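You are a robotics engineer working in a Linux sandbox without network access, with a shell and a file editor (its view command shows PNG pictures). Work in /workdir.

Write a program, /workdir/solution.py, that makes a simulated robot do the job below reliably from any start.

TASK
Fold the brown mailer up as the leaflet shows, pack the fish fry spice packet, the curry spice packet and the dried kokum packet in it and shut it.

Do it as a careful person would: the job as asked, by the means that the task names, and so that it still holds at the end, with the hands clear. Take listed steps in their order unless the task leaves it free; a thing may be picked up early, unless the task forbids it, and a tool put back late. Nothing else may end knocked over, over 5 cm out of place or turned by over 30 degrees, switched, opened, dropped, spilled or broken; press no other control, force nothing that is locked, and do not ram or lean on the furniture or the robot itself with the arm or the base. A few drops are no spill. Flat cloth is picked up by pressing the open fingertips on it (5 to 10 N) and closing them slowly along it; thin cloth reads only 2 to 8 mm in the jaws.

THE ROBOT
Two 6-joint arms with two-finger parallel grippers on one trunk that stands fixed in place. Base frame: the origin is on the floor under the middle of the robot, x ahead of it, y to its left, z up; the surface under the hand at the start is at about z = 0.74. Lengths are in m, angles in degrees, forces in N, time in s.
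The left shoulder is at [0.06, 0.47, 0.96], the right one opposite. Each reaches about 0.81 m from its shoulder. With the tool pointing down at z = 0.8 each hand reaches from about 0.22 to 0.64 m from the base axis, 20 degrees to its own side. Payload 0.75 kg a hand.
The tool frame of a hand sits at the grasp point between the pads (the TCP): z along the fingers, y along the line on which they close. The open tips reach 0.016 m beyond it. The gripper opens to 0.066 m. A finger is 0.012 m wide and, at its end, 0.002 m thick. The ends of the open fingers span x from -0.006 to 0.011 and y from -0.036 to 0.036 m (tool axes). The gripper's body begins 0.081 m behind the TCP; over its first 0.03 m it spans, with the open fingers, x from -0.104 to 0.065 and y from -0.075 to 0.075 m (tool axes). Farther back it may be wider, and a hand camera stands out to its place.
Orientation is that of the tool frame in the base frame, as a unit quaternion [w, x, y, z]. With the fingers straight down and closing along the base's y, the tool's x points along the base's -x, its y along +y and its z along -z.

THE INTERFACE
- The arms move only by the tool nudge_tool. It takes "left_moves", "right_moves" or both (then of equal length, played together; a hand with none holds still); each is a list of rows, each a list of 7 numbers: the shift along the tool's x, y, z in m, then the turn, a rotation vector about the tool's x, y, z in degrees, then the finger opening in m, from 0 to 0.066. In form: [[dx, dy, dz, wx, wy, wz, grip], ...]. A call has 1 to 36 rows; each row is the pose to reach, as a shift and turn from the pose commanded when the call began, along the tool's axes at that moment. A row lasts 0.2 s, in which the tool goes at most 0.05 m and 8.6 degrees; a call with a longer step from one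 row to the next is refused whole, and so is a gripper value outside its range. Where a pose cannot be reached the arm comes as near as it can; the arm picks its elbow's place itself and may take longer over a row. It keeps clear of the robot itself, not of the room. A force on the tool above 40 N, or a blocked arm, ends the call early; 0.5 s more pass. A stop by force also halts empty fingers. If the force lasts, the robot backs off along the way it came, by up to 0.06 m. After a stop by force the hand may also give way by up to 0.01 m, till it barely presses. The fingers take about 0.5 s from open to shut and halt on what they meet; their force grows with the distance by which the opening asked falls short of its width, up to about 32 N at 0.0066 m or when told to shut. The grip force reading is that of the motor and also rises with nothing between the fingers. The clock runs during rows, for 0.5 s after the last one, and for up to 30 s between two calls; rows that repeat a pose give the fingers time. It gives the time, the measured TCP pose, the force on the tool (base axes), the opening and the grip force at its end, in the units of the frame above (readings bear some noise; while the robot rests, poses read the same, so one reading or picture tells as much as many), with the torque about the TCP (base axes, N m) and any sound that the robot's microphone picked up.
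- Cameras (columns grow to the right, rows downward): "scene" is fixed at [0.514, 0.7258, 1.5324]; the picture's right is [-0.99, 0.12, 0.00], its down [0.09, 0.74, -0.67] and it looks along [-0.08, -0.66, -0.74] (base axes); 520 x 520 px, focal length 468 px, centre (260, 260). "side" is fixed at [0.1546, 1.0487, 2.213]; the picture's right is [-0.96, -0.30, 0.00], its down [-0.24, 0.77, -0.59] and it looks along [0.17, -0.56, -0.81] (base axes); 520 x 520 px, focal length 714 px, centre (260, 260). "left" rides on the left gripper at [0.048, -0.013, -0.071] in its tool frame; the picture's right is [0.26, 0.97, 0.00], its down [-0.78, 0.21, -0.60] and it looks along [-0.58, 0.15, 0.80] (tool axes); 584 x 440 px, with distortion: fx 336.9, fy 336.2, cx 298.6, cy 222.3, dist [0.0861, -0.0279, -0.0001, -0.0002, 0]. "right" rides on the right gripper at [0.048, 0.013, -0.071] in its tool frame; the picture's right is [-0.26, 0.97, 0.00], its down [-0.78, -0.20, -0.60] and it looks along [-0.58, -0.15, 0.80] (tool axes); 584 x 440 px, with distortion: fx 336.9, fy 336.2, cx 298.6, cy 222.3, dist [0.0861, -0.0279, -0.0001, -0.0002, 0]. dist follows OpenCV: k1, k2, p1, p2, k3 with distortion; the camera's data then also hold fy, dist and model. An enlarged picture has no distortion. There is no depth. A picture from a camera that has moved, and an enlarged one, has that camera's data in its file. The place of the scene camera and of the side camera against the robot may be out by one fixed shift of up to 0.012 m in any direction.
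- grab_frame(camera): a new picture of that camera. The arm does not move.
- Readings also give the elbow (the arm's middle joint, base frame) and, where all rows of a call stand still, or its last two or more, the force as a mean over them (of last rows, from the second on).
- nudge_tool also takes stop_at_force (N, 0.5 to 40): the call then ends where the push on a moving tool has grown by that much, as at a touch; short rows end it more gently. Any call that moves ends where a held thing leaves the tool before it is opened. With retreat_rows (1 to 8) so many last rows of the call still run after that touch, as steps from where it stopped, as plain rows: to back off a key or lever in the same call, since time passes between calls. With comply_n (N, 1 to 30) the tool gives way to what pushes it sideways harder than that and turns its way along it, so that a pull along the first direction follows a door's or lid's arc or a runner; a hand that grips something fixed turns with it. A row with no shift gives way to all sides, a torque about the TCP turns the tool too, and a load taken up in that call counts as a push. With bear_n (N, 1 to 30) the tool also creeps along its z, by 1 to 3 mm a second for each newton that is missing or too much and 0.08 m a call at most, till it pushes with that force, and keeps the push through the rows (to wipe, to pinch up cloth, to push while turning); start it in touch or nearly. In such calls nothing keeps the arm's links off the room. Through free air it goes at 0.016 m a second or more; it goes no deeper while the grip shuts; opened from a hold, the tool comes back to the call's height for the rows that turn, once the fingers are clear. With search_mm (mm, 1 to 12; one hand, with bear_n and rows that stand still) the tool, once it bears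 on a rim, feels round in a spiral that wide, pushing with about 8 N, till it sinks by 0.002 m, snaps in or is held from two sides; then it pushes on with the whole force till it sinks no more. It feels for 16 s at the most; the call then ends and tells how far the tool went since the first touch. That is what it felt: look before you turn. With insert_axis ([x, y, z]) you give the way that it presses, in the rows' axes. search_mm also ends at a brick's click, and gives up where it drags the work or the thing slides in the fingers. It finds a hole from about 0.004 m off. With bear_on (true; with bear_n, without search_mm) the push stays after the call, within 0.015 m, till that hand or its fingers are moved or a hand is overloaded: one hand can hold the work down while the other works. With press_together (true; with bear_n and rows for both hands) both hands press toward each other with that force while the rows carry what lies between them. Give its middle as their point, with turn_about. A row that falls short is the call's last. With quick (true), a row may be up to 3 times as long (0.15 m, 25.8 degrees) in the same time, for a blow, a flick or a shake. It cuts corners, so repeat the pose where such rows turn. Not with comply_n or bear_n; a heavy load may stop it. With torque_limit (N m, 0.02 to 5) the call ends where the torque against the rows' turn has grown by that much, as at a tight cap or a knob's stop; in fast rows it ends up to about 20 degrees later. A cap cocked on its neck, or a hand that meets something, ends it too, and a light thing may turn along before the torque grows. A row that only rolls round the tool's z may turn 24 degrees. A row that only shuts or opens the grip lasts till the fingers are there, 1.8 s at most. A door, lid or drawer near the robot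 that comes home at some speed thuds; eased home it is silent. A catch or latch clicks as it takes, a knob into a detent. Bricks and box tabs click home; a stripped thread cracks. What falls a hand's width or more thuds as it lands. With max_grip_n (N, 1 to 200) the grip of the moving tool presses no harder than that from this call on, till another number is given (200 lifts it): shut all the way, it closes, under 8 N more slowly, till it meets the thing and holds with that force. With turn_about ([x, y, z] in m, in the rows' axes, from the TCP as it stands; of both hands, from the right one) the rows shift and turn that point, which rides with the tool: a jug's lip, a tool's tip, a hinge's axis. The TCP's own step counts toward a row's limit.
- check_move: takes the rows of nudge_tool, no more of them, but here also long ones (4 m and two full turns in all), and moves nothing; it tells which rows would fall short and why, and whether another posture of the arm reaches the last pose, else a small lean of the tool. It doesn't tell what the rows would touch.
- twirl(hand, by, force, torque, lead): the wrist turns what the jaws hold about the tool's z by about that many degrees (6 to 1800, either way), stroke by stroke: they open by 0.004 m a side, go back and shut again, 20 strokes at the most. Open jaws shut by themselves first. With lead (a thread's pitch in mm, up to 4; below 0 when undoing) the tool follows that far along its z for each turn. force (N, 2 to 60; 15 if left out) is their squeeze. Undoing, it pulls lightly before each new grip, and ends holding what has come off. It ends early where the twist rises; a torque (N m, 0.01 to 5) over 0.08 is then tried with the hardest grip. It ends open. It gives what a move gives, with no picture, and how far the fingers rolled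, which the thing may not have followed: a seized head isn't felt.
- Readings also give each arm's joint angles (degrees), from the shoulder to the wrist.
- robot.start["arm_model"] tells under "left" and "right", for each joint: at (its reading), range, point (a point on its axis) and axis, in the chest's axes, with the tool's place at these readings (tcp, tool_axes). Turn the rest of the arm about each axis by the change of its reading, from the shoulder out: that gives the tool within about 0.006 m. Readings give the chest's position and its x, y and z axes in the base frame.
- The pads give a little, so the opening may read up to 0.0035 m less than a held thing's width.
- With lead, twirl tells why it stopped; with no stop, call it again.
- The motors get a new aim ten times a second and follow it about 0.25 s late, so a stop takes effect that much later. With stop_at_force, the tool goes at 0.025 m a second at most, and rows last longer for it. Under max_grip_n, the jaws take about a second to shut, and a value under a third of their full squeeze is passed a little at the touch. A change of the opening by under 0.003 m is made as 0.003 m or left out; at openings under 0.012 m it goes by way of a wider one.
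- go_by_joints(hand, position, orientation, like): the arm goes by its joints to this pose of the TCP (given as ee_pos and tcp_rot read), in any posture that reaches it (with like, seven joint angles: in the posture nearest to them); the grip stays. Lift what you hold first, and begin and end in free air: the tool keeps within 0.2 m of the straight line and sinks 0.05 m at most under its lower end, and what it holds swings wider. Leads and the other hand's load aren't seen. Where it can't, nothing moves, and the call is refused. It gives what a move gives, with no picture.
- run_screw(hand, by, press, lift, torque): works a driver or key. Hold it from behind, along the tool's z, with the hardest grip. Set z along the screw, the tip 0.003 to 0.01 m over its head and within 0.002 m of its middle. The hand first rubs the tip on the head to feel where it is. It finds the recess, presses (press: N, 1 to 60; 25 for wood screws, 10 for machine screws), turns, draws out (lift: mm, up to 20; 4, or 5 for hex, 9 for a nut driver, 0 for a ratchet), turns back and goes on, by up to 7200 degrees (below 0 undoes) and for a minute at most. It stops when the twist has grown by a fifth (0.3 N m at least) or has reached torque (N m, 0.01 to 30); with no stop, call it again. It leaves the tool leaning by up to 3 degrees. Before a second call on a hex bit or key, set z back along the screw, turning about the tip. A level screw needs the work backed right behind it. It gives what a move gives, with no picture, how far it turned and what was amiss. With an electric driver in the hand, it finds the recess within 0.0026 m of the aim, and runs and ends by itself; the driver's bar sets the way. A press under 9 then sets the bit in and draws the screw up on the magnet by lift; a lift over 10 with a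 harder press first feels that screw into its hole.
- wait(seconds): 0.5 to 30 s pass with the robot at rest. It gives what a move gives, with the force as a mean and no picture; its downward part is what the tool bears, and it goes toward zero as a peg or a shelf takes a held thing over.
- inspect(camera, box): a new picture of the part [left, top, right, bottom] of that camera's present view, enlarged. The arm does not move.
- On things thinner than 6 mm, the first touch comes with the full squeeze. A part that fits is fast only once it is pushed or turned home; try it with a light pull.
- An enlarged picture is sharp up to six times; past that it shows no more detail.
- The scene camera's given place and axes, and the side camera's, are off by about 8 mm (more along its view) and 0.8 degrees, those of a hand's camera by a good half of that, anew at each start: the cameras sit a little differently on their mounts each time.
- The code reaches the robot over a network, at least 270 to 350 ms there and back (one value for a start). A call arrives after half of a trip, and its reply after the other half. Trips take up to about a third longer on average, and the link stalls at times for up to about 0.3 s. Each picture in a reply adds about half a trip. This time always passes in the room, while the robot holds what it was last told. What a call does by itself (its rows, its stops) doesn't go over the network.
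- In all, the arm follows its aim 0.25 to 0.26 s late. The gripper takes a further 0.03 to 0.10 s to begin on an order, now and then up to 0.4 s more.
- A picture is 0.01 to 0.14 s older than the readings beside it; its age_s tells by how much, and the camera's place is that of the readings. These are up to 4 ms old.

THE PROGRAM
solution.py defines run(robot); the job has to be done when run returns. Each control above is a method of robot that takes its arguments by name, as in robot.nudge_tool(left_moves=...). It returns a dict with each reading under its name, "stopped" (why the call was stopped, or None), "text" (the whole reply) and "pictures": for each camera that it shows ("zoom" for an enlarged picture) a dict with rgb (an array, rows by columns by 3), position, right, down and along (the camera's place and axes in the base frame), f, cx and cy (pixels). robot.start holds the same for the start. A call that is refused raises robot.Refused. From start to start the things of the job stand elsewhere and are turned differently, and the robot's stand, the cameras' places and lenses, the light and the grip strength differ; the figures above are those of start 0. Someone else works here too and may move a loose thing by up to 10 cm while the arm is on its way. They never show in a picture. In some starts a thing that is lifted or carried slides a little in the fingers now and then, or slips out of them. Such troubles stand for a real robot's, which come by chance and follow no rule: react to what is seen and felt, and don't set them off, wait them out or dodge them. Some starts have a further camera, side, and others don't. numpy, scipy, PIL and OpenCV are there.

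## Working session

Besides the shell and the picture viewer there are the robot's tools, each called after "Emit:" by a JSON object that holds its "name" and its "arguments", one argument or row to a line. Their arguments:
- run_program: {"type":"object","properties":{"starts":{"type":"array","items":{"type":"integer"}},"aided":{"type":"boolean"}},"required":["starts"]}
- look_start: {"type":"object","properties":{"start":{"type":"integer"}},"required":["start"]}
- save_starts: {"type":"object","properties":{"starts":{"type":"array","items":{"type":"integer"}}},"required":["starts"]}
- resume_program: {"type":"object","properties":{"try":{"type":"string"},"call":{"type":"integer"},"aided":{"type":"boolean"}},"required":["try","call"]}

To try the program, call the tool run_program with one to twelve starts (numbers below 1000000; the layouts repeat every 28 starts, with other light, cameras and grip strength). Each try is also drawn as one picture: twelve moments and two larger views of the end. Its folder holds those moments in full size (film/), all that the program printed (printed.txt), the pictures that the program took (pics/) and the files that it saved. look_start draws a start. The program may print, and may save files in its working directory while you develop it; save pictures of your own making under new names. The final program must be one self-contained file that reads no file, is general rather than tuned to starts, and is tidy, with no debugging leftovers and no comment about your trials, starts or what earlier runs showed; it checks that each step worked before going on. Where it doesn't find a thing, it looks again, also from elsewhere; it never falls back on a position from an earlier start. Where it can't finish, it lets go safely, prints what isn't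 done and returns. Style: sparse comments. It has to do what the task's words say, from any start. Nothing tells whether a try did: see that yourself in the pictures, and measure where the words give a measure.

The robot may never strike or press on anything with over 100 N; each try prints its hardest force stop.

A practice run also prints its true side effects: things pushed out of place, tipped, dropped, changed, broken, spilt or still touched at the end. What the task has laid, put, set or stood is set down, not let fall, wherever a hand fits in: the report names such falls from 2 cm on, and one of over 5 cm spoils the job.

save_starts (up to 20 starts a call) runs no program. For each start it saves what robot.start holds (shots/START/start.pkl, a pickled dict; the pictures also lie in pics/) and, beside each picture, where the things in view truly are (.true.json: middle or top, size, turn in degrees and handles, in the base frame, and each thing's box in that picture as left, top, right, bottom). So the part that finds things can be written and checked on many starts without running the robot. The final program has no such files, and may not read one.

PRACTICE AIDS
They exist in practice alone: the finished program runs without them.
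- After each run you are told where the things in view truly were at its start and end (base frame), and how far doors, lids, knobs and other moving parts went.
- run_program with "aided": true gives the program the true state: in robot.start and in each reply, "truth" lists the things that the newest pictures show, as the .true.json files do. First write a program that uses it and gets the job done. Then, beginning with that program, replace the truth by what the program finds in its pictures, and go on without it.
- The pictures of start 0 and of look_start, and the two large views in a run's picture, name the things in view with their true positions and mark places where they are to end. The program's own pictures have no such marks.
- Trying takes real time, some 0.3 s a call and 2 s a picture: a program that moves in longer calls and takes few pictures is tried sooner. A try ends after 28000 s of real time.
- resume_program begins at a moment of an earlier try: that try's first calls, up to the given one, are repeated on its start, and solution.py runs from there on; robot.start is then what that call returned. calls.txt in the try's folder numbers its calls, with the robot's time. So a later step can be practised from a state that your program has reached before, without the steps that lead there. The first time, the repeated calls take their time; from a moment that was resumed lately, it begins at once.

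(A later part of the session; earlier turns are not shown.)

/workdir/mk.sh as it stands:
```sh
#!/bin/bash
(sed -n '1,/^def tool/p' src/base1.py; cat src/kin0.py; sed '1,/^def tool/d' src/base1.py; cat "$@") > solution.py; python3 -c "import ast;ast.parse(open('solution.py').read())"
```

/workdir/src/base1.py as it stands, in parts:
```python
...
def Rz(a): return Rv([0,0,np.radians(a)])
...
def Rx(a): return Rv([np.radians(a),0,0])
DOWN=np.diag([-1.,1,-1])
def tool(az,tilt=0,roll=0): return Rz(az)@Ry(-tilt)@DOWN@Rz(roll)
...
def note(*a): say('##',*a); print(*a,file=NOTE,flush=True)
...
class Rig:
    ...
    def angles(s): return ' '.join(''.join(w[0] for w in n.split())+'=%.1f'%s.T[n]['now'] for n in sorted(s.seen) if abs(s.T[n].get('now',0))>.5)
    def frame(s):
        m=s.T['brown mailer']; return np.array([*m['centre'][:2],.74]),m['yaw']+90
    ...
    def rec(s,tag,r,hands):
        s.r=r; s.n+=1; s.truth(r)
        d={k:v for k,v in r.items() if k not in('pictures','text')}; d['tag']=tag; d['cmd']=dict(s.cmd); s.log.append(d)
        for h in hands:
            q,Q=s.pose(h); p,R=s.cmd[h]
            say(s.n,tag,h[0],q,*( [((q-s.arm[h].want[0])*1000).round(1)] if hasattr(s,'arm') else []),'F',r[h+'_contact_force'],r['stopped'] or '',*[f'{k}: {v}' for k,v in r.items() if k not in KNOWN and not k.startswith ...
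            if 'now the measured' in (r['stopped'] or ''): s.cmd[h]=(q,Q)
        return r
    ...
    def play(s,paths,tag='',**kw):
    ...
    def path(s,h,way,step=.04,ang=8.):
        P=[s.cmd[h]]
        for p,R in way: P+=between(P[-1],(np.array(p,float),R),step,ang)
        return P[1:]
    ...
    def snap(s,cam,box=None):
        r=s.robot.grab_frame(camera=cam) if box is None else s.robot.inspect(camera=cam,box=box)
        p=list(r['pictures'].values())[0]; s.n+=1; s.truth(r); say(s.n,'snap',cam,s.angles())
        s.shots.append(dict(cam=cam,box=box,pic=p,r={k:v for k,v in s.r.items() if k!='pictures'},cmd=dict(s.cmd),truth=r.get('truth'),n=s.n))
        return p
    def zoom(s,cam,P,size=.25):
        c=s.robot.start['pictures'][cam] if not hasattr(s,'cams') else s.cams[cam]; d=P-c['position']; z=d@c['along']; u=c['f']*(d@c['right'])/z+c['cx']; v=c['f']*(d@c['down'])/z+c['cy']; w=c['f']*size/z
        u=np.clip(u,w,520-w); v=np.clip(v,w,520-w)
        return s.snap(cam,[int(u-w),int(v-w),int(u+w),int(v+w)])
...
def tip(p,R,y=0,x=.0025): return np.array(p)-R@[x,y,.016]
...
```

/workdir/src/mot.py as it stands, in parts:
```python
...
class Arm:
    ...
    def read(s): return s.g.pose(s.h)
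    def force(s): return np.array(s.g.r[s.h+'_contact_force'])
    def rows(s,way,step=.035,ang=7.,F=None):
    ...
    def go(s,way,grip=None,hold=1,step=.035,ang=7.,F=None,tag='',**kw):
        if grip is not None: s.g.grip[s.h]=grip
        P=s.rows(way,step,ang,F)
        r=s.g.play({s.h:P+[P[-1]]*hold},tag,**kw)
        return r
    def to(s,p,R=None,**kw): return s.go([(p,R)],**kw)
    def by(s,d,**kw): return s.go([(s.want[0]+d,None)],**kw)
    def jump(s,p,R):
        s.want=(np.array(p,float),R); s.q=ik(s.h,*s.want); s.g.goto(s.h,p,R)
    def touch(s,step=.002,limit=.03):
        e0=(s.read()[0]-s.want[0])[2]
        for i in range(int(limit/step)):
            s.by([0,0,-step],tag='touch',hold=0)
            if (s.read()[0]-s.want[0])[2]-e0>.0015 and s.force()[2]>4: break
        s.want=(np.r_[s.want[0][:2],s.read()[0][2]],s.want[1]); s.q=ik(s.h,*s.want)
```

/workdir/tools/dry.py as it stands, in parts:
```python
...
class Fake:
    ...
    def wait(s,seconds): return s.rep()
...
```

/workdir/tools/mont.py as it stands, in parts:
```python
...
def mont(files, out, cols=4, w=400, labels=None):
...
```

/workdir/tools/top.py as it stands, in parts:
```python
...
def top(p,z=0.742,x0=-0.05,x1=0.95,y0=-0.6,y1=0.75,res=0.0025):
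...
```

```bash
cd /workdir; ./nt
```

```text
== 013_start11
21 touch [81.7 160. -.2] [-4.1 2.6 9.3] | [.343 .043] -4.0 
22 pre [81.9 150.3 .9] [-2.6 9.1 .9] | [.345 .043] -5.0 
23 arc 50 [75.6 121.3 36.2] [.3 .1 -1.7] | [.345 .043] -5.0 lbe=2.6
25 free [83.5 146.5 81.3] [.9 .1 -2.1] | [.345 .043] -5.0 lbe=2.6
26 waited [84.2 146.1 83.] [1.4 -1.6 -1.8] | [.345 .043] -5.0 lbe=2.6
36 touch [-81.4 160.8 -.4] [-2.2 3. 9.5] | [.345 .043] -5.0 
37 pre [-79.8 151.8 .7] [-4.5 15.9 8.3] | [.345 .042] -5.0 
38 arc 30 [-81.2 144.3 23.8] [-.8 7.7 -.2] | [.345 .042] -5.0 lfe=29.3
40 free [-79.2 156.5 69.5] [1.1 -.8 -2.3] | [.345 .042] -5.0 lfe=8.9
41 waited [-78.7 155.7 70.4] [1.9 -1.5 -1.5] | [.345 .042] -5.0 lfe=8.9
51 touch [184.6 170.7 -.5] [-2.2 2.1 5.4] | [.345 .042] -5.0 lbe=2.6
52 pre [185.6 159.9 2.2] [1.3 8.6 1.7] | [.346 .041] -6.0 lbe=2.6 llw=1.4
53 arc 50 [168.9 116.6 44.3] [-5.1 3. .5] | [.347 .041] -7.0 lbe=2.7 llw=1.1
55 free [183.7 154.8 97.5] [1.2 .3 -2.3] | [.347 .041] -7.0 lbe=2.7 llw=1.1
56 waited [184.2 154.4 99.9] [1.5 -.3 -.2] | [.347 .041] -7.0 lbe=2.7 llw=1.1
66 touch [24.3 268.7 .3] [-3.3 1.1 10.9] | [.347 .041] -7.0 lbe=2.7
67 pre [28.5 257.5 1.3] [-2.2 12.2 3.4] | [.347 .041] -7.0 lbe=2.7
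68 arc 45 [21.2 219.2 60.7] [.3 .3 -1.7] | [.348 .041] -7.0 lbe=2.7
70 free [26.1 245.3 105.9] [-.1 -.1 -2.7] | [.348 .041] -7.0 
71 waited [27.2 245. 107.3] [.2 -.3 -1.2] | [.348 .041] -7.0 
```

```bash
cd /workdir; cat tools/top.py tools/mont.py tools/b.py; python3 - <<'E'
import json,glob
names=set()
for n in range(28):
    T={}
    for f in glob.glob(f'shots/{n}/pics/*.true.json'):
        for t in json.load(open(f))['things']: T[t['name']]=t
    names|=set(T)
print(names)
E
```

```text
import pickle,json,glob,numpy as np,cv2
from PIL import Image
import sys; sys.path.insert(0,'tools')
from mont import mont
def proj(p,P):
    d=P-np.asarray(p['position']); z=d@p['along']; x=d@p['right']/z; y=d@p['down']/z
    if 'dist' in p:
        k=p['dist']; r=x*x+y*y; s=1+k[0]*r+k[1]*r*r; x=x*s;y=y*s
    return p['f']*x+p['cx'],p.get('fy',p['f'])*y+p['cy'],z
def top(p,z=0.742,x0=-0.05,x1=0.95,y0=-0.6,y1=0.75,res=0.0025):
    xs=np.arange(x1,x0,-res); ys=np.arange(y1,y0,-res)
    X,Y=np.meshgrid(xs,ys,indexing='ij'); P=np.stack([X,Y,np.full_like(X,z)],-1)
    u,v,zz=proj(p,P)
    im=cv2.remap(p['rgb'],u.astype('f4'),v.astype('f4'),cv2.INTER_LINEAR)
    f=lambda x,y:(int((y1-y)/res),int((x1-x)/res))
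    for s in (1,-1):
        cv2.circle(im,f(.06,.47*s),int(.6/res),(0,255,0),1)
        cv2.circle(im,f(.06,.47*s),int(.72/res),(255,255,0),1)
    cv2.line(im,f(0,0),f(.9,0),(0,255,255),1)
    return im
if __name__=='__main__':
    ims=[];L=[]
    for s in range(28):
        d=pickle.load(open(f'shots/{s}/start.pkl','rb'))
        L.append(f"{s} {list(d['pictures'])}")
        ims.append(Image.fromarray(top(d['pictures'].get('side',d['pictures']['scene']))))
    mont(ims[:16],'view/m1.png',4,480,L[:16]); mont(ims[16:],'view/m2.png',4,480,L[16:])
import sys
from PIL import Image, ImageDraw
def mont(files, out, cols=4, w=400, labels=None):
    ims=[Image.open(f).convert('RGB') if isinstance(f,str) else f for f in files]
    h=int(w*ims[0].height/ims[0].width)
    rows=(len(ims)+cols-1)//cols
    M=Image.new('RGB',(cols*w,rows*h))
    for i,im in enumerate(ims):
        t=im.resize((w,int(w*im.height/im.width)),Image.LANCZOS)
        if labels: ImageDraw.Draw(t).text((3,3),str(labels[i]),fill=(255,255,0))
        M.paste(t,((i%cols)*w,(i//cols)*h))
    M.save(out)
if __name__=='__main__':
    mont(sys.argv[4:],sys.argv[1],int(sys.argv[2]),int(sys.argv[3]),labels=[f.split('/')[-1] if 'shots' not in f else f for f in sys.argv[4:]])
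import numpy as np, cv2, pickle, time
from scipy.spatial.transform import Rotation as Rot
np.set_printoptions(precision=4,suppress=True,linewidth=200)
def quatR(q): return Rot.from_quat([q[1],q[2],q[3],q[0]]).as_matrix()
def rv(R): return Rot.from_matrix(R).as_rotvec()
def Rv(v): return Rot.from_rotvec(v).as_matrix()
def Rz(a): return Rv([0,0,np.radians(a)])
def Ry(a): return Rv([0,np.radians(a),0])
def Rx(a): return Rv([np.radians(a),0,0])
DOWN=np.diag([-1.,1,-1])
class Rig:
    def __init__(s,robot):
        s.robot=robot; s.r=robot.start; s.log=[]
        s.cmd={h:s.pose(h) for h in('left','right')}
        s.grip={h:min(.066,s.r[h+'_width']) for h in('left','right')}
    def pose(s,h): return np.array(s.r[h+'_ee_pos']),quatR(s.r[h+'_tcp_rot'])
    def rec(s,tag,r):
        if 'left_ee_pos' in r: s.r=r
        d={k:v for k,v in r.items() if k!='pictures'}; d['tag']=tag; d['cmd']=dict(s.cmd); d['pics']=list(r.get('pictures',{}))
        s.log.append(d); pickle.dump(s.log,open('log.pkl','wb'))
        return r
    def move(s,h,p,R=None,grip=None,step=.03,ang=7,hold=0,**kw):
        p0,R0=s.cmd[h]; R=R0 if R is None else R; p=np.array(p,float)
        if grip is not None: s.grip[h]=grip
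        w=rv(R0.T@R); n=int(max(1,np.ceil(np.linalg.norm(p-p0)/step),np.ceil(np.degrees(np.linalg.norm(w))/ang)))
        rows=[[*(R0.T@(p-p0)*i/n),*np.degrees(w*i/n),s.grip[h]] for i in range(1,n+1)]
        rows+=[rows[-1]]*hold
        rows=[[float(x) for x in r] for r in rows]
        r=s.robot.nudge_tool(**{h+'_moves':rows},**kw); s.cmd[h]=(p,R); s.rec('move',r)
        q,Q=s.pose(h)
        print(len(s.log),h,'t',r['clock'],'cmd',p,'err',(q-p)*1000,np.degrees(rv(Q@R.T)).round(1),'F',r[h+'_contact_force'],'w',r[h+'_width'],r['stopped'],list(r.get('pictures',{})))
        return r
def tool(az,tilt=0,roll=0): return Rz(az)@Ry(-tilt)@DOWN@Rz(roll)
def snap(g,cam,box=None):
    r=g.robot.grab_frame(camera=cam) if box is None else g.robot.inspect(camera=cam,box=box)
    p=list(r['pictures'].values())[0]
    g.shots=getattr(g,'shots',[])+[dict(cam=cam,box=box,pic=p,r={k:v for k,v in g.r.items() if k!='pictures'},cmd=dict(g.cmd),truth=r.get('truth'))]
    return p
def dump(g): pickle.dump(getattr(g,'shots',[]),open('shots.pkl','wb'))
SIDE={'left':1,'right':-1}
L1,A1,L2,L3=0.30594,np.radians(11.31),0.3,0.1996
def shoulder(h): return np.array([.06,.47*SIDE[h],.96])
def fk(h,q):
    s=SIDE[h]
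    B=Rz(-s*q[0]); U=B@Ry(q[1]); e=shoulder(h)+U@np.array([.06,0,.3])
    F=U@Ry(q[2]); w=e+F@np.array([0,0,L2])
    T=F@Rz(-s*q[3])@Ry(q[4])@Rz(-s*q[5])
    return w+T[:,2]*L3,T,e,w
def ik(h,p,R,flip=False):
    s=SIDE[h]; d=p-R[:,2]*L3-shoulder(h); az=np.degrees(np.arctan2(d[1],d[0])); D=np.linalg.norm(d)
    if D>L1+L2-1e-4: return None
    up=np.arctan2(np.hypot(d[0],d[1]),d[2])
    q2=np.degrees(up-np.arccos((L1*L1+D*D-L2*L2)/(2*L1*D))-A1)
    f=np.degrees(up+np.arccos((L2*L2+D*D-L1*L1)/(2*L2*D)))
    a,b,c=Rot.from_matrix((Rz(az)@Ry(f)).T@R).as_euler('ZYZ',degrees=True)
    if flip: a,b,c=(a%360)-180,-b,(c%360)-180
    q=np.array([-s*az,q2,f-q2,-s*a,b,-s*c])
    return q if np.all(q>[-172,-100,5,-172,-102,-172]) and np.all(q<[172,68,175,172,123,172]) else None
def joints(r,h): return np.array(r[h+'_joint angles'])[[0,1,3,4,5,6]]
def jac(h,q):
    p,R=fk(h,q)[:2]; J=np.zeros((6,6))
    for i in range(6):
        a,B=fk(h,q+np.eye(6)[i]*.01)[:2]; J[:,i]=np.r_[a-p,rv(B@R.T)]/np.radians(.01)
    return J
{'brown mailer right outer wall', 'brown mailer tuck flap', 'curry spice packet', 'brown mailer inside', 'brown mailer right wall top', 'brown mailer left back ear', 'brown mailer left outer wall', 'brown mailer left wall top', 'brown mailer front wall', 'brown mailer', 'brown mailer right lid wing', 'brown mailer lid', 'brown mailer left lid wing', 'brown mailer right back ear', 'brown mailer back wall', 'fish fry spice packet', 'narrow parcel tray', 'brown mailer right inner wall', 'brown mailer right front ear', 'dried kokum packet', 'brown mailer left front ear'}
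```

```bash
cd /workdir; cat > tools/lay.py <<'E'
import sys; sys.path.insert(0,'/workdir/tools')
from top import *
def truth(n):
    T={}
    for f in glob.glob(f'/workdir/shots/{n}/pics/*.true.json'):
        for t in json.load(open(f))['things']: T[t['name']]=t
    return T
if __name__=='__main__':
    ims=[];L=[];res=.0035
    for s in range(28):
        d=pickle.load(open(f'shots/{s}/start.pkl','rb')); T=truth(s)
        im=top(d['pictures']['side'],x0=.05,x1=1.0,y0=-.5,y1=.7,res=res)
        f=lambda x,y:(int((.7-y)/res),int((1.0-x)/res))
        t=T.get('narrow parcel tray')
        if t:
            a=np.radians(t['yaw']); R=np.array([[np.cos(a),-np.sin(a)],[np.sin(a),np.cos(a)]])
            P=[f(*(np.array(t['centre'][:2])+R@[i*.08,j*.15])) for i,j in((1,1),(1,-1),(-1,-1),(-1,1))]
            cv2.polylines(im,[np.array(P)],True,(255,0,0),1)
        ims.append(Image.fromarray(im)); L.append(s)
    mont(ims,'view/m1.png',6,330,L)
E
python3 tools/lay.py
```

```text
(no output)
```

View /workdir/view/m1.png

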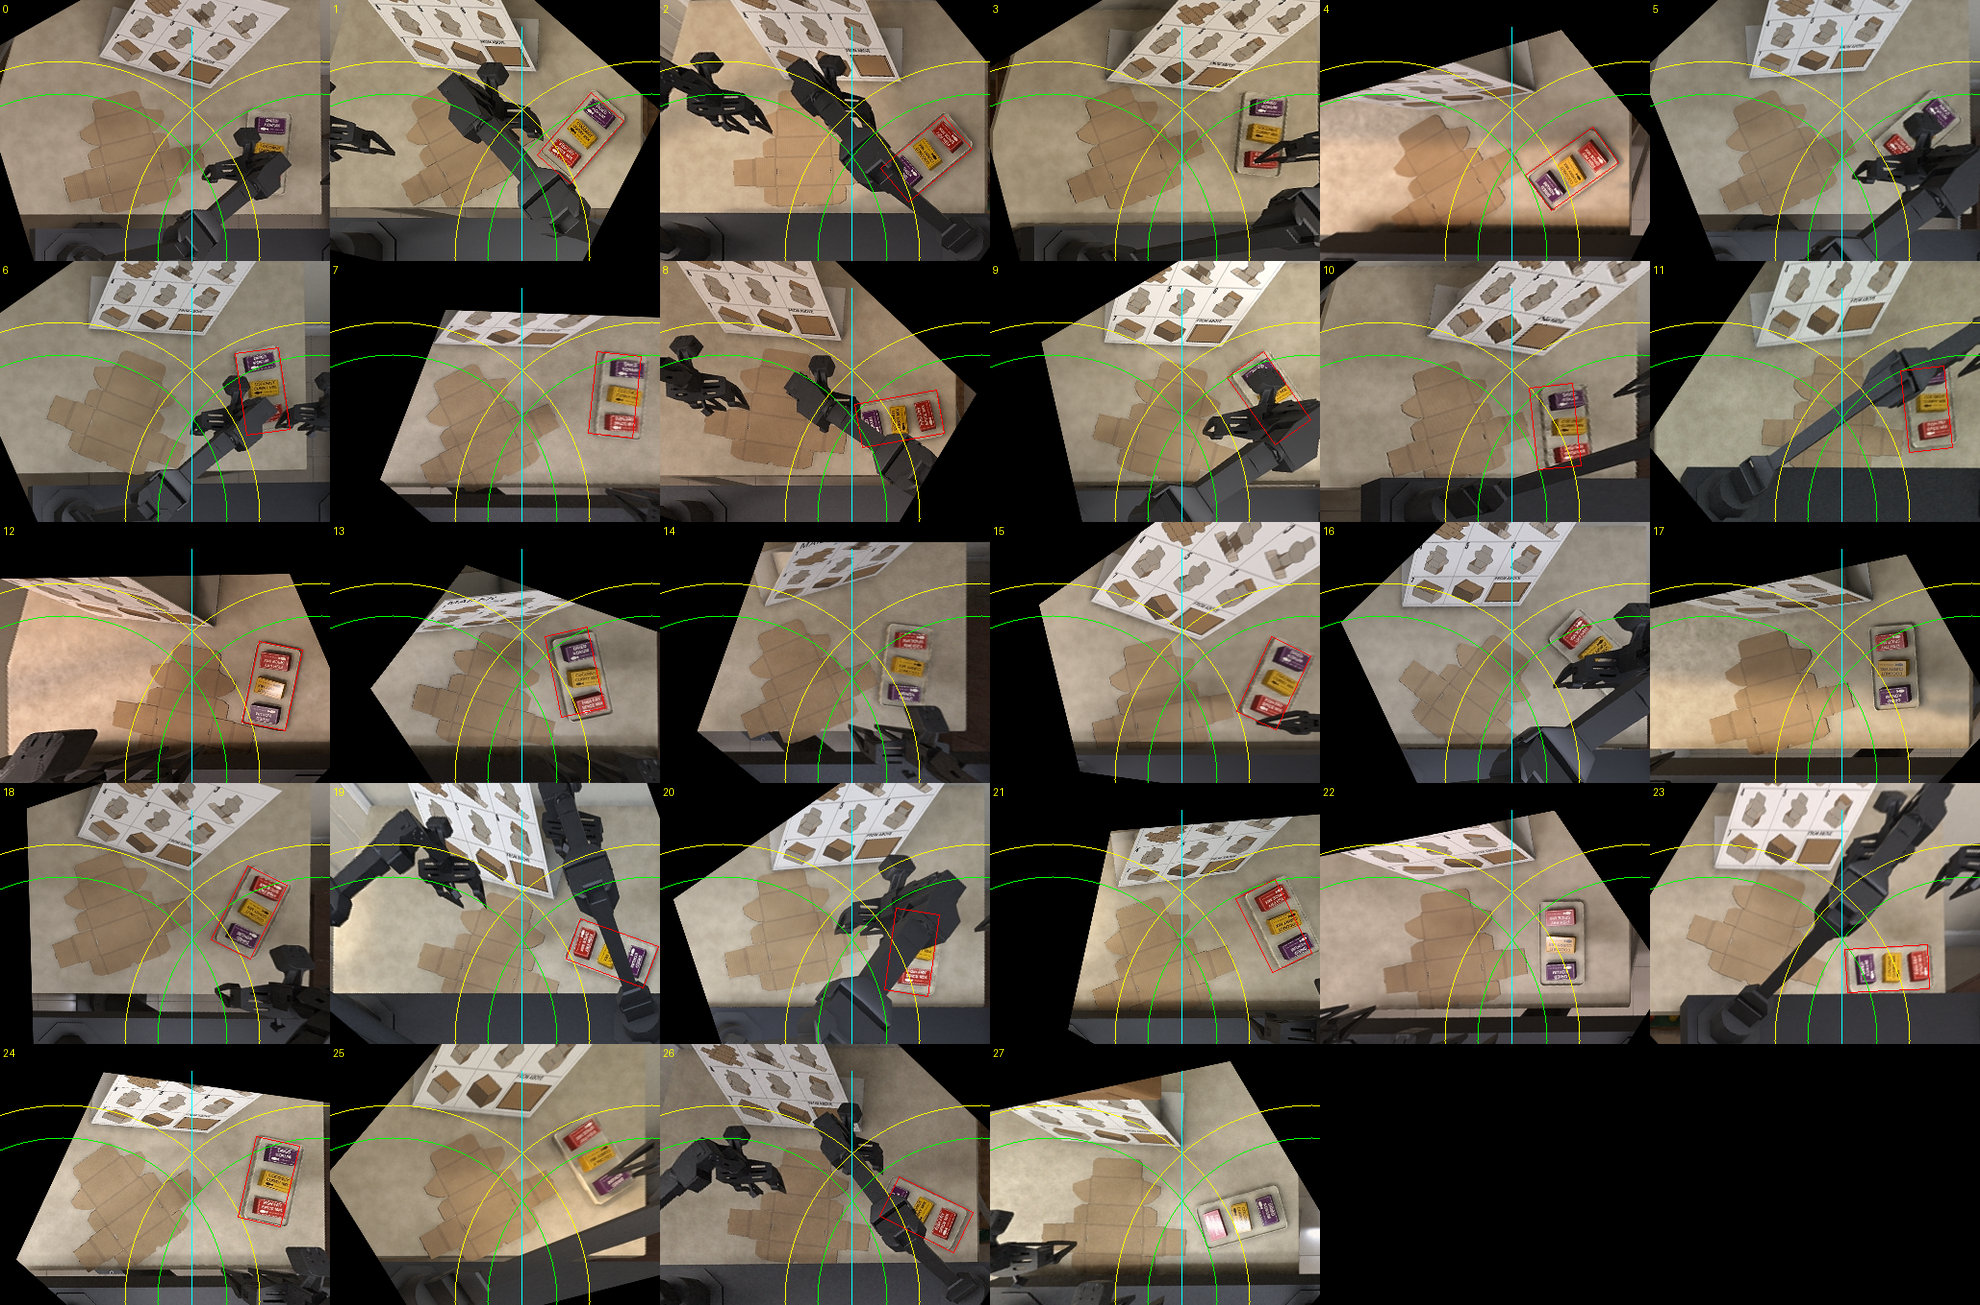

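```bash
cd /workdir; cat > src/e3.py <<'E'
def main(g):
    L,Rr=Arm(g,'left'),Arm(g,'right')
    def W(x,y,z):
        c,yaw=g.frame(); return c+Rz(yaw)@[x,y,z]
    def st(tag):
        c,yaw=g.frame(); t=Rz(-yaw)@(L.read()[0]+L.read()[1]@[0.0025,.033,.016]-c)
        note(g.n,tag,(t*1000).round(1),L.force(),'|',c[:2],yaw,g.angles())
    RH=tool(75,35,0)
    Rr.jump(tip(W(0,-.06,.06),RH),RH)
    Rr.to(tip(W(0,-.06,.015),RH),grip=0,hold=2)
    Rr.touch(); Rr.by([0,0,0],F=[0,0,-16])
    def lift(x,y,r,amax,n,push,tilt=10):
        yaw=g.frame()[1]; M=Rz(yaw); R=M@Rx(-tilt)@DOWN
        T=lambda p: tip(p,R,.033)
        L.to(T(W(x,y+.008,.08)),R,grip=.066,F=[0,0,0]); g.snap('left')
        L.to(T(W(x,y+.008,.01))); L.touch(); st('touch')
        L.to(np.r_[T(W(x,y,0))[:2],L.want[0][2]],F=M@[0,-push,-2],step=.004); st('pre')
        p0=L.read()[0]; L.want=(p0,R); P=[]
        for a in np.linspace(0,amax,n+1)[1:]:
            t=np.radians(a)
            P+=L.rows([(p0+M@[0,r*(np.cos(t)-1),r*np.sin(t)],None)],F=M@[0,-push*np.cos(t),-push*np.sin(t)])
        g.play({'left':P}); st(f'arc {amax}'); g.snap('left')
        L.by(M@[0,.004,.0],F=[0,0,0]); L.by(M@[0,.02,.03]); st('free')
    L.jump([.38,.25,.9],tool(0))
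    lift(.082,.148,.048,26,4,10)
    lift(-.082,.148,.048,60,8,10)
    lift(.182,.156,.0636,40,6,10)
    lift(.0,.2555,.076,60,8,10)
    g.zoom('side',W(0,.1,0))
E
./mk.sh src/mot.py src/e3.py; python3 tools/dry.py 11; cat /tmp/dry/notes.txt | tail -1
```

```text
dry ok 62
70 free [  0.4 219.8 116. ] [0 0 0] | [0.342 0.041] -4.0 bw=50.0 fw=50.0 lbe=50.0 lfe=50.0 low=50.0 rbe=50.0 rfe=50.0 riw=50.0 row=50.0 rwt=50.0
```

Emit:
{"name": "run_program", "arguments": {
  "starts": [11],
  "aided": true
}}

```text
start 11: the program ran to its end; ended at 89 s after 71 calls; force stops 0; side effects: spice mailer is still touched; picture: runs/014_start11/film.png
truly, at the start (base frame, m): brown mailer middle [0.342, 0.041, 0.741], turned -94.0 degrees; fish fry spice packet middle [0.364, -0.317, 0.752], turned -81.0 degrees; brown mailer inside top [0.346, 0.041, 0.743], turned -94.0 degrees; curry spice packet middle [0.459, -0.307, 0.752], turned -88.0 degrees; dried kokum packet middle [0.553, -0.296, 0.752], turned -82.0 degrees; narrow parcel tray middle [0.459, -0.307, 0.745], turned -84.0 degrees; brown mailer right inner wall middle [0.325, -0.177, 0.741], turned to 0.0 degrees (shut 90.0, open 0.0); brown mailer right wall top middle [0.328, -0.138, 0.741], turned to 0.0 degrees (shut 90.0, open 0.0); brown mailer front wall middle [0.254, 0.048, 0.741], turned to -0.0 degrees (shut 90.0, open 0.0); brown mailer right front ear middle [0.246, -0.075, 0.741], turned to -0.0 degrees (shut 90.0, open 0.0); brown mailer right outer wall middle [0.331, -0.099, 0.741], turned to -0.0 degrees (shut 90.0, open 0.0); brown mailer back wall middle [0.43, 0.034, 0.741], turned to -0.0 degrees (shut 90.0, open 0.0); brown mailer left front ear middle [0.265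, 0.17, 0.741], turned to -0.0 degrees (shut 90.0, open 0.0); brown mailer right back ear middle [0.419, -0.088, 0.741], turned to 0.0 degrees (shut 90.0, open 0.0); brown mailer left outer wall middle [0.353, 0.18, 0.741], turned to -0.0 degrees (shut 90.0, open 0.0); brown mailer left back ear middle [0.438, 0.157, 0.741], turned to 0.0 degrees (shut 90.0, open 0.0)
truly, at the end (base frame, m): brown mailer middle [0.348, 0.038, 0.741], turned -96.0 degrees; fish fry spice packet middle [0.364, -0.317, 0.752], turned -81.0 degrees; brown mailer inside top [0.352, 0.037, 0.743], turned -96.0 degrees; curry spice packet middle [0.459, -0.307, 0.752], turned -88.0 degrees; dried kokum packet middle [0.553, -0.296, 0.752], turned -82.0 degrees; brown mailer right outer wall middle [0.333, -0.101, 0.742], turned to 0.0 degrees (shut 90.0, open 0.0); brown mailer right back ear middle [0.421, -0.093, 0.742], turned to 0.1 degrees (shut 90.0, open 0.0); brown mailer left inner wall middle [0.371, 0.253, 0.754], turned to 21.2 degrees (shut 90.0, open 0.0); brown mailer right front ear middle [0.249, -0.075, 0.742], turned to 0.0 degrees (shut 90.0, open 0.0); brown mailer back wall middle [0.435, 0.028, 0.741], turned to 0.0 degrees (shut 90.0, open 0.0); brown mailer right wall top middle [0.329, -0.141, 0.742], turned to -0.0 degrees (shut 90.0, open 0.0); brown mailer front wall middle [0.261, 0.047, 0.742], turned to 0.1 degrees (shut 90.0, open 0.0); brown mailer left wall top middle [0.367, 0.217, 0.742], turned to -1.0 degrees (shut 90.0, open 0.0); brown mailer left outer wall middle [0.363, 0.177, 0.742], turned to 0.2 degrees (shut 90.0, open 0.0); brown mailer right inner wall middle [0.325, -0.18, 0.742], turned to -0.0 degrees (shut 90.0, open 0.0); brown mailer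 left front ear middle [0.274, 0.167, 0.752], turned to 25.9 degrees (shut 90.0, open 0.0)
truly, parts that move: brown mailer right inner wall turns from 90 (shut) to 0 (open) degrees: 0 at the start, 0 to 0 on the way, -0 at the end; brown mailer right wall top turns from 90 (shut) to 0 (open) degrees: 0 at the start, 0 to 0 on the way, -0 at the end; brown mailer front wall turns from 90 (shut) to 0 (open) degrees: -0 at the start, -0 to 0.1 on the way, 0.1 at the end; brown mailer right front ear turns from 90 (shut) to 0 (open) degrees: -0 at the start, -0 to -0 on the way, 0 at the end; brown mailer right outer wall turns from 90 (shut) to 0 (open) degrees: -0 at the start, -0 to 0.1 on the way, 0 at the end; brown mailer back wall turns from 90 (shut) to 0 (open) degrees: -0 at the start, -0 to 0.2 on the way, 0 at the end; brown mailer left front ear turns from 90 (shut) to 0 (open) degrees: -0 at the start, -0 to 56.8 on the way, 25.9 at the end; brown mailer right back ear turns from 90 (shut) to 0 (open) degrees: 0 at the start, 0 to 0.1 on the way, 0.1 at the end
```

```bash
cd /workdir; ./nt
```

```text
== 014_start11
21 touch [79.9 156. -.1] [-4.1 3.4 11.4] | [.343 .043] -4.0 
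22 pre [79.6 149.3 .1] [-1. 11.9 2.3] | [.345 .041] -5.0 
23 arc 26 [78.5 145.5 19.7] [1.3 9.3 .4] | [.345 .041] -6.0 lbe=25.1
26 free [76.3 173.1 51.6] [2.3 -1.1 -1.2] | [.345 .041] -6.0 lbe=7.2
36 touch [-83.4 156.5 -.1] [-3.2 5. 19.] | [.345 .041] -6.0 
37 pre [-82.8 149.2 .7] [-2.7 14. 3.] | [.346 .04] -5.0 
38 arc 60 [-82.7 128.7 39.9] [. 4.7 1.9] | [.345 .039] -4.0 lfe=56.6
41 free [-79.4 152.7 71.8] [2.7 -2.1 -2.] | [.345 .039] -4.0 lfe=25.9
51 touch [181.7 165.3 -.] [-3.4 2.3 8.3] | [.345 .039] -4.0 lbe=7.3
52 pre [179.6 158.5 2.1] [-.4 10.7 1.6] | [.346 .039] -5.0 lbe=7.3 llw=1.4
53 arc 40 [158.7 112.5 42.3] [-2.2 . -.7] | [.347 .039] -6.0 lbe=7.3 llw=8.9
56 free [173.6 171.8 71.9] [5.3 -3.7 -1.2] | [.347 .039] -6.0 lbe=7.3 llw=8.9
65 touch [-2.9 265.9 .3] [-5.7 3.4 17.5] | [.347 .039] -6.0 lbe=7.3 lfe=25.9
66 pre [-.6 258.1 .4] [-2.9 14.4 2.6] | [.347 .039] -6.0 lbe=7.3 lfe=25.9
67 arc 60 [1.5 221.4 66.3] [3.6 4. 2.7] | [.348 .038] -6.0 lbe=7.3 lfe=25.9 liw=49.1 lwt=12.0
70 free [-3.5 248.2 97.4] [1.3 -1.7 -1.7] | [.348 .038] -6.0 lfe=25.9 liw=21.2 lwt=-1.0
```

```bash
cd /workdir; python3 - <<'E'
s=open('src/e3.py').read()
i=s.index("    L.jump([.38")
s=s[:i]+'''    def sweep(x,y0,rho,a0,a1,wait=0):
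        yaw=g.frame()[1]; M=Rz(yaw); R=M@Rx(-25)@DOWN
        def at(a,r=rho):
            t=np.radians(a); return tip(W(x,y0+r*np.cos(t)+.0025*np.sin(t),max(.004,.0015+r*np.sin(t)-.002*np.cos(t))),R,-.002)
        L.go([(at(a0,rho+.03)+[0,0,.03],R),(at(a0,rho+.03),R)],grip=0)
        L.go([(at(a),R) for a in np.linspace(a0,a1,int((a1-a0)/10)+1)],hold=0); st(f'sweep {a1}')
        if wait: g.rec('wait',g.robot.wait(seconds=wait),['left']); st('held')
        L.go([(at(a1-20),R),(at(a1-40),R),(at(a1-60,rho+.03),R),(at(a1-60,rho+.03)+[0,0,.04],R)],hold=0); st('free')
    L.jump([.38,.25,.9],tool(0))
    lift(-.082,.148,.048,60,8,10)
    sweep(-.082,.1,.04,5,90)
    sweep(-.082,.1,.04,20,90,20)
    sweep(-.082,.1,.04,20,120)
    g.snap('left')
    sweep(-.082,.1,.04,40,150)
    sweep(-.082,.1,.04,50,172)
    g.rec('wait',g.robot.wait(seconds=30),['left']); st('later')
    g.zoom('side',W(0,.1,0))
'''
open('src/e3.py','w').write(s)
E
./mk.sh src/mot.py src/e3.py; python3 tools/dry.py 11; cat /tmp/dry/notes.txt | tail -1
```

```text
dry ok 43
46 later [-75.9 102.8 105.2] [0 0 0] | [0.342 0.041] -4.0 bw=50.0 fw=50.0 lbe=50.0 lfe=50.0 low=50.0 rbe=50.0 rfe=50.0 riw=50.0 row=50.0 rwt=50.0
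```

Emit:
{"name": "run_program", "arguments": {
  "starts": [11],
  "aided": true
}}

```text
start 11: the program ran to its end; ended at 118 s after 45 calls; force stops 0; side effects: spice mailer is still touched; picture: runs/015_start11/film.png
truly, at the start (base frame, m): brown mailer middle [0.342, 0.041, 0.741], turned -94.0 degrees; fish fry spice packet middle [0.364, -0.317, 0.752], turned -81.0 degrees; brown mailer inside top [0.346, 0.041, 0.743], turned -94.0 degrees; curry spice packet middle [0.459, -0.307, 0.752], turned -88.0 degrees; dried kokum packet middle [0.553, -0.296, 0.752], turned -82.0 degrees; narrow parcel tray middle [0.459, -0.307, 0.745], turned -84.0 degrees; brown mailer right inner wall middle [0.325, -0.177, 0.741], turned to 0.0 degrees (shut 90.0, open 0.0); brown mailer right wall top middle [0.328, -0.138, 0.741], turned to 0.0 degrees (shut 90.0, open 0.0); brown mailer front wall middle [0.254, 0.048, 0.741], turned to -0.0 degrees (shut 90.0, open 0.0); brown mailer right front ear middle [0.246, -0.075, 0.741], turned to -0.0 degrees (shut 90.0, open 0.0); brown mailer right outer wall middle [0.331, -0.099, 0.741], turned to -0.0 degrees (shut 90.0, open 0.0); brown mailer back wall middle [0.43, 0.034, 0.741], turned to -0.0 degrees (shut 90.0, open 0.0); brown mailer left front ear middle [0.265, 0.17, 0.741], turned to -0.0 degrees (shut 90.0, open 0.0); brown mailer right back ear middle [0.419, -0.088, 0.741], turned to 0.0 degrees (shut 90.0, open 0.0); brown mailer left outer wall middle [0.353, 0.18, 0.741], turned to -0.0 degrees (shut 90.0, open 0.0); brown mailer left back ear middle [0.438, 0.157, 0.741], turned to 0.0 degrees (shut 90.0, open 0.0)
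truly, at the end (base frame, m): brown mailer middle [0.343, 0.04, 0.741], turned -92.0 degrees; fish fry spice packet middle [0.364, -0.317, 0.752], turned -81.0 degrees; brown mailer inside top [0.347, 0.04, 0.743], turned -92.0 degrees; curry spice packet middle [0.459, -0.307, 0.752], turned -88.0 degrees; dried kokum packet middle [0.553, -0.296, 0.752], turned -82.0 degrees; brown mailer right outer wall middle [0.339, -0.1, 0.742], turned to 0.0 degrees (shut 90.0, open 0.0); brown mailer right back ear middle [0.426, -0.085, 0.742], turned to 0.1 degrees (shut 90.0, open 0.0); brown mailer left front ear middle [0.259, 0.143, 0.764], turned to 87.6 degrees (shut 90.0, open 0.0); brown mailer right front ear middle [0.253, -0.081, 0.742], turned to 0.1 degrees (shut 90.0, open 0.0); brown mailer right wall top middle [0.338, -0.14, 0.742], turned to -0.0 degrees (shut 90.0, open 0.0); brown mailer back wall middle [0.431, 0.037, 0.741], turned to 0.0 degrees (shut 90.0, open 0.0); brown mailer front wall middle [0.255, 0.042, 0.741], turned to 0.0 degrees (shut 90.0, open 0.0); brown mailer right inner wall middle [0.337, -0.179, 0.742], turned to -0.0 degrees (shut 90.0, open 0.0); brown mailer left outer wall middle [0.347, 0.18, 0.742], turned to 0.0 degrees (shut 90.0, open 0.0); brown mailer right lid wing middle [0.513, -0.084, 0.742], turned to 0.0 degrees (shut 90.0, open 0.0); brown mailer left wall top middle [0.348, 0.219, 0.742], turned to -0.0 degrees (shut 90.0, open 0.0)
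truly, parts that move: brown mailer right inner wall turns from 90 (shut) to 0 (open) degrees: 0 at the start, 0 to 0 on the way, -0 at the end; brown mailer right wall top turns from 90 (shut) to 0 (open) degrees: 0 at the start, 0 to 0 on the way, -0 at the end; brown mailer front wall turns from 90 (shut) to 0 (open) degrees: -0 at the start, -0 to 0.9 on the way, 0 at the end; brown mailer right front ear turns from 90 (shut) to 0 (open) degrees: -0 at the start, -0 to 0.1 on the way, 0.1 at the end; brown mailer right outer wall turns from 90 (shut) to 0 (open) degrees: -0 at the start, -0 to -0 on the way, 0 at the end; brown mailer back wall turns from 90 (shut) to 0 (open) degrees: -0 at the start, -0 to -0 on the way, 0 at the end; brown mailer left front ear turns from 90 (shut) to 0 (open) degrees: -0 at the start, -0 to 169.8 on the way, 87.6 at the end; brown mailer right back ear turns from 90 (shut) to 0 (open) degrees: 0 at the start, 0 to 0.1 on the way, 0.1 at the end
```

```bash
cd /workdir; ./nt
```

```text
== 015_start11
21 touch [-84.2 156.6 .] [-3.3 5.6 20.4] | [.343 .043] -4.0 
22 pre [-83.5 149.8 -.1] [-3.9 13.5 4.8] | [.344 .041] -3.0 
23 arc 60 [-84.2 130.1 38.2] [-1.8 5.3 2.9] | [.343 .04] -2.0 lfe=54.5
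26 free [-79.3 154.7 71.6] [2.3 -2.3 -1.4] | [.343 .04] -2.0 lfe=24.7
28 sweep 90 [-80.6 135.7 26.6] [-1.7 3.5 1.8] | [.343 .04] -2.0 fw=.9 lfe=87.4
29 free [-81. 196.3 60.4] [.3 -.1 -2.1] | [.343 .04] -2.0 lfe=42.6
31 sweep 90 [-81.6 135.4 27.] [-1.7 2.6 1.] | [.343 .04] -2.0 lfe=87.9
32 held [-81.4 133.3 27.] [-.4 1.4 .6] | [.343 .04] -2.0 lfe=90.6
33 free [-81.8 193.4 60.7] [-.3 .2 -2.7] | [.343 .04] -2.0 lfe=52.5
35 sweep 120 [-80.3 115.2 22.5] [-3. 2.3 2.8] | [.343 .04] -2.0 lfe=116.9
36 free [-82. 169.3 85.4] [.1 .1 -2.4] | [.343 .04] -2.0 lfe=58.9
39 sweep 150 [-81.7 99.9 9.] [-.7 3.1 2.2] | [.343 .04] -2.0 lfe=146.1
40 free [-81.2 134.7 96.1] [-.5 -1. -2.4] | [.343 .04] -2.0 lfe=74.6
42 sweep 172 [-81.5 92.2 -5.2] [-1.1 . 2.8] | [.343 .04] -2.0 lfe=169.8
43 free [-82.1 108.3 91.4] [.3 -.5 -2.2] | [.343 .04] -2.0 lfe=87.8
44 later [-79.9 106.2 95.9] [.1 -.9 -.9] | [.343 .04] -2.0 lfe=87.6
```

```bash
cd /workdir; python3 - <<'E'
s=open('src/e3.py').read()
s=s.replace("if wait: g.rec('wait',g.robot.wait(seconds=wait),['left']); st('held')","""if wait:
            for i in range(int(np.ceil(wait/30))): g.rec('wait',g.robot.wait(seconds=min(wait,30)),['left'])
            st(f'held {wait}')""").replace("; st(f'sweep {a1}')","").replace("; st('touch')","").replace("; st('pre')","")
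i=s.index("    L.jump([.38")
s=s[:i]+'''    L.jump([.38,.25,.9],tool(0))
    lift(-.082,.148,.048,60,8,10)
    for w in (5,10,15,30,60,120): sweep(-.082,.1,.04,5,90,w)
    lift(.082,.148,.048,60,8,10)
    for w in (10,20,60): sweep(.082,.1,.04,5,135,w)
    yaw=g.frame()[1]; M=Rz(yaw); R=M@DOWN
    L.go([(tip(W(.082,.07,.08),R),R),(tip(W(.082,.07,.025),R),R),(tip(W(.082,.125,.025),R),R)]); st('back')
    L.go([(tip(W(.082,.07,.025),R),R),(tip(W(.082,.07,.1),R),R)]); st('free')
    g.rec('wait',g.robot.wait(seconds=30),['left']); st('later')
'''
open('src/e3.py','w').write(s)
E
./mk.sh src/mot.py src/e3.py; python3 tools/dry.py 11; cat /tmp/dry/notes.txt | tail -1
```

```text
dry ok 82
86 later [ 87.5  97.4 123.4] [0 0 0] | [0.342 0.041] -4.0 bw=50.0 fw=50.0 lbe=50.0 lfe=50.0 low=50.0 rbe=50.0 rfe=50.0 riw=50.0 row=50.0 rwt=50.0
```

Emit:
{"name": "run_program", "arguments": {
  "starts": [11],
  "aided": true
}}

```text
start 11: the program ran to its end; ended at 489 s after 84 calls; force stops 0; side effects: spice mailer is still touched; picture: runs/016_start11/film.png
truly, at the start (base frame, m): brown mailer middle [0.342, 0.041, 0.741], turned -94.0 degrees; fish fry spice packet middle [0.364, -0.317, 0.752], turned -81.0 degrees; brown mailer inside top [0.346, 0.041, 0.743], turned -94.0 degrees; curry spice packet middle [0.459, -0.307, 0.752], turned -88.0 degrees; dried kokum packet middle [0.553, -0.296, 0.752], turned -82.0 degrees; narrow parcel tray middle [0.459, -0.307, 0.745], turned -84.0 degrees; brown mailer right inner wall middle [0.325, -0.177, 0.741], turned to 0.0 degrees (shut 90.0, open 0.0); brown mailer right wall top middle [0.328, -0.138, 0.741], turned to 0.0 degrees (shut 90.0, open 0.0); brown mailer front wall middle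 [0.254, 0.048, 0.741], turned to -0.0 degrees (shut 90.0, open 0.0); brown mailer right front ear middle [0.246, -0.075, 0.741], turned to -0.0 degrees (shut 90.0, open 0.0); brown mailer right outer wall middle [0.331, -0.099, 0.741], turned to -0.0 degrees (shut 90.0, open 0.0); brown mailer back wall middle [0.43, 0.034, 0.741], turned to -0.0 degrees (shut 90.0, open 0.0); brown mailer left front ear middle [0.265, 0.17, 0.741], turned to -0.0 degrees (shut 90.0, open 0.0); brown mailer right back ear middle [0.419, -0.088, 0.741], turned to 0.0 degrees (shut 90.0, open 0.0); brown mailer left outer wall middle [0.353, 0.18, 0.741], turned to -0.0 degrees (shut 90.0, open 0.0); brown mailer left back ear middle [0.438, 0.157, 0.741], turned to 0.0 degrees (shut 90.0, open 0.0)
truly, at the end (base frame, m): brown mailer middle [0.344, 0.039, 0.741], turned -93.0 degrees; fish fry spice packet middle [0.364, -0.317, 0.752], turned -81.0 degrees; brown mailer inside top [0.348, 0.039, 0.743], turned -93.0 degrees; curry spice packet middle [0.459, -0.307, 0.752], turned -88.0 degrees; dried kokum packet middle [0.553, -0.296, 0.752], turned -82.0 degrees; brown mailer right outer wall middle [0.338, -0.101, 0.742], turned to 0.1 degrees (shut 90.0, open 0.0); brown mailer right back ear middle [0.425, -0.087, 0.742], turned to 0.1 degrees (shut 90.0, open 0.0); brown mailer right front ear middle [0.252, -0.079, 0.742], turned to 0.1 degrees (shut 90.0, open 0.0); brown mailer right wall top middle [0.336, -0.14, 0.742], turned to -0.1 degrees (shut 90.0, open 0.0); brown mailer left back ear middle [0.435, 0.145, 0.762], turned to 64.8 degrees (shut 90.0, open 0.0); brown mailer back wall middle [0.432, 0.035, 0.741], turned to 0.0 degrees (shut 90.0, open 0.0);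 brown mailer front wall middle [0.256, 0.043, 0.742], turned to 0.0 degrees (shut 90.0, open 0.0); brown mailer right inner wall middle [0.334, -0.179, 0.742], turned to -0.0 degrees (shut 90.0, open 0.0); brown mailer left lid wing middle [0.523, 0.15, 0.742], turned to -0.0 degrees (shut 90.0, open 0.0); brown mailer left outer wall middle [0.35, 0.179, 0.741], turned to -0.0 degrees (shut 90.0, open 0.0); brown mailer lid middle [0.518, 0.031, 0.742], turned to -0.0 degrees (shut 90.0, open 0.0)
truly, parts that move: brown mailer right inner wall turns from 90 (shut) to 0 (open) degrees: 0 at the start, 0 to 0 on the way, -0 at the end; brown mailer right wall top turns from 90 (shut) to 0 (open) degrees: 0 at the start, -0.1 to 0 on the way, -0.1 at the end; brown mailer front wall turns from 90 (shut) to 0 (open) degrees: -0 at the start, -0 to 0.9 on the way, 0 at the end; brown mailer right front ear turns from 90 (shut) to 0 (open) degrees: -0 at the start, -0 to 0.1 on the way, 0.1 at the end; brown mailer right outer wall turns from 90 (shut) to 0 (open) degrees: -0 at the start, -0 to 0.1 on the way, 0.1 at the end; brown mailer back wall turns from 90 (shut) to 0 (open) degrees: -0 at the start, -0 to -0 on the way, 0 at the end; brown mailer left front ear turns from 90 (shut) to 0 (open) degrees: -0 at the start, -0 to 91.4 on the way, 53.1 at the end; brown mailer right back ear turns from 90 (shut) to 0 (open) degrees: 0 at the start, 0 to 0.1 on the way, 0.1 at the end
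```

```bash
cd /workdir; ./nt | sed 's/\[.*|//'
```

```text
== 016_start11
23 arc 60  [.343 .04] -2.0 lfe=54.5
26 free  [.343 .04] -2.0 lfe=24.7
29 held 5  [.343 .04] -2.0 fw=.7 lfe=88.7
30 free  [.343 .04] -2.0 lfe=50.0
33 held 10  [.343 .04] -2.0 lfe=90.1
34 free  [.343 .04] -2.0 lfe=52.1
37 held 15  [.343 .04] -2.0 lfe=90.2
38 free  [.343 .04] -2.0 lfe=52.3
41 held 30  [.343 .04] -2.0 lfe=89.9
42 free  [.343 .04] -2.0 lfe=52.3
46 held 60  [.343 .04] -2.0 lfe=90.3
47 free  [.343 .04] -2.0 lfe=52.5
53 held 120  [.342 .04] -1.0 lfe=90.6
54 free  [.342 .04] -1.0 lfe=53.1
65 arc 60  [.344 .039] -2.0 lbe=61.1
68 free  [.344 .039] -2.0 lbe=28.8
71 held 10  [.344 .039] -3.0 lbe=131.5
72 free  [.344 .039] -3.0 lbe=77.7
75 held 20  [.344 .039] -3.0 lbe=133.5
76 free  [.344 .039] -3.0 lbe=79.3
80 held 60  [.344 .039] -3.0 lbe=136.7
81 free  [.344 .039] -3.0 lbe=81.4
82 back  [.344 .039] -3.0 lbe=42.7
83 free  [.344 .039] -3.0 lbe=64.7
84 later  [.344 .039] -3.0 lbe=64.8
```

```bash
cd /workdir; for d in runs/00[5-9]* runs/01*; do echo $d $(stat -c '%y' $d/solution.py | cut -c12-19) $(stat -c '%y' $d/log.txt 2>/dev/null| cut -c12-19) $(stat -c '%y' $d/film.png | cut -c12-19) $(tail -1 $d/calls.txt | cut -c1-60); done; ls -la --time-style=full-iso runs/016_start11 runs/016_start11/pics | cut -c30-
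```

```text
runs/005_start11 02:26:08 00:00:00 66 96.8 s grab_frame
runs/006_start11 02:31:50 02:33:34 00:00:00 56 59.0 s inspect
runs/007_start11 02:35:43 02:38:38 00:00:00 72 138.1 s nudge_tool
runs/007_start3 02:35:42 02:38:36 00:00:00 72 142.6 s nudge_tool
runs/008_start11 02:41:26 02:43:30 00:00:00 46 54.0 s inspect
runs/009_start11 02:45:35 02:47:41 00:00:00 38 59.2 s wait
runs/010_start11 02:49:35 02:49:55 00:00:00 10 12.4 s nudge_tool
runs/011_start11 02:51:41 02:51:57 00:00:00 10 12.6 s nudge_tool
runs/012_start11 02:53:10 02:55:41 00:00:00 56 68.7 s wait
runs/013_start11 03:00:14 03:04:23 00:00:00 73 105.5 s inspect
runs/014_start11 03:13:48 03:16:57 00:00:00 71 89.1 s inspect
runs/015_start11 03:18:39 03:22:50 00:00:00 45 118.0 s inspect
runs/016_start11 03:24:35 03:43:37 00:00:00 84 488.4 s wait


4096 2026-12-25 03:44:36.165200583 +0000 .
4096 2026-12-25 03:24:35.365143177 +0000 ..
1706 1970-01-01 00:00:00.000000000 +0000 calls.txt
4096 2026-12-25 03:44:36.153200582 +0000 film
1148 1970-01-01 00:00:00.000000000 +0000 film.png
7886 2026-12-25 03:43:37.097479225 +0000 log.pkl
0361 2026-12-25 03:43:37.093197759 +0000 log.txt
1914 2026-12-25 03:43:37.093197759 +0000 notes.txt
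4096 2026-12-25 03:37:54.771559461 +0000 pics
   0 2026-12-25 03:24:35.899638481 +0000 printed.txt
8876 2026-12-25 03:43:37.095872713 +0000 shots.pkl
0703 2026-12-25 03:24:35.372154925 +0000 solution.py



96 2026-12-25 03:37:54.771559461 +0000 .
96 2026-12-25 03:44:36.165200583 +0000 ..
78 1970-01-01 00:00:00.000000000 +0000 000_left.json
40 1970-01-01 00:00:00.000000000 +0000 000_left.png
81 1970-01-01 00:00:00.000000000 +0000 000_right.json
81 1970-01-01 00:00:00.000000000 +0000 000_right.png
99 1970-01-01 00:00:00.000000000 +0000 000_scene.json
59 1970-01-01 00:00:00.000000000 +0000 000_scene.png
99 1970-01-01 00:00:00.000000000 +0000 000_side.json
30 1970-01-01 00:00:00.000000000 +0000 000_side.png
79 1970-01-01 00:00:00.000000000 +0000 016_left.json
18 1970-01-01 00:00:00.000000000 +0000 016_left.png
78 1970-01-01 00:00:00.000000000 +0000 029_left.json
13 1970-01-01 00:00:00.000000000 +0000 029_left.png
79 1970-01-01 00:00:00.000000000 +0000 076_left.json
62 1970-01-01 00:00:00.000000000 +0000 076_left.png
78 1970-01-01 00:00:00.000000000 +0000 086_left.json
43 1970-01-01 00:00:00.000000000 +0000 086_left.png
```

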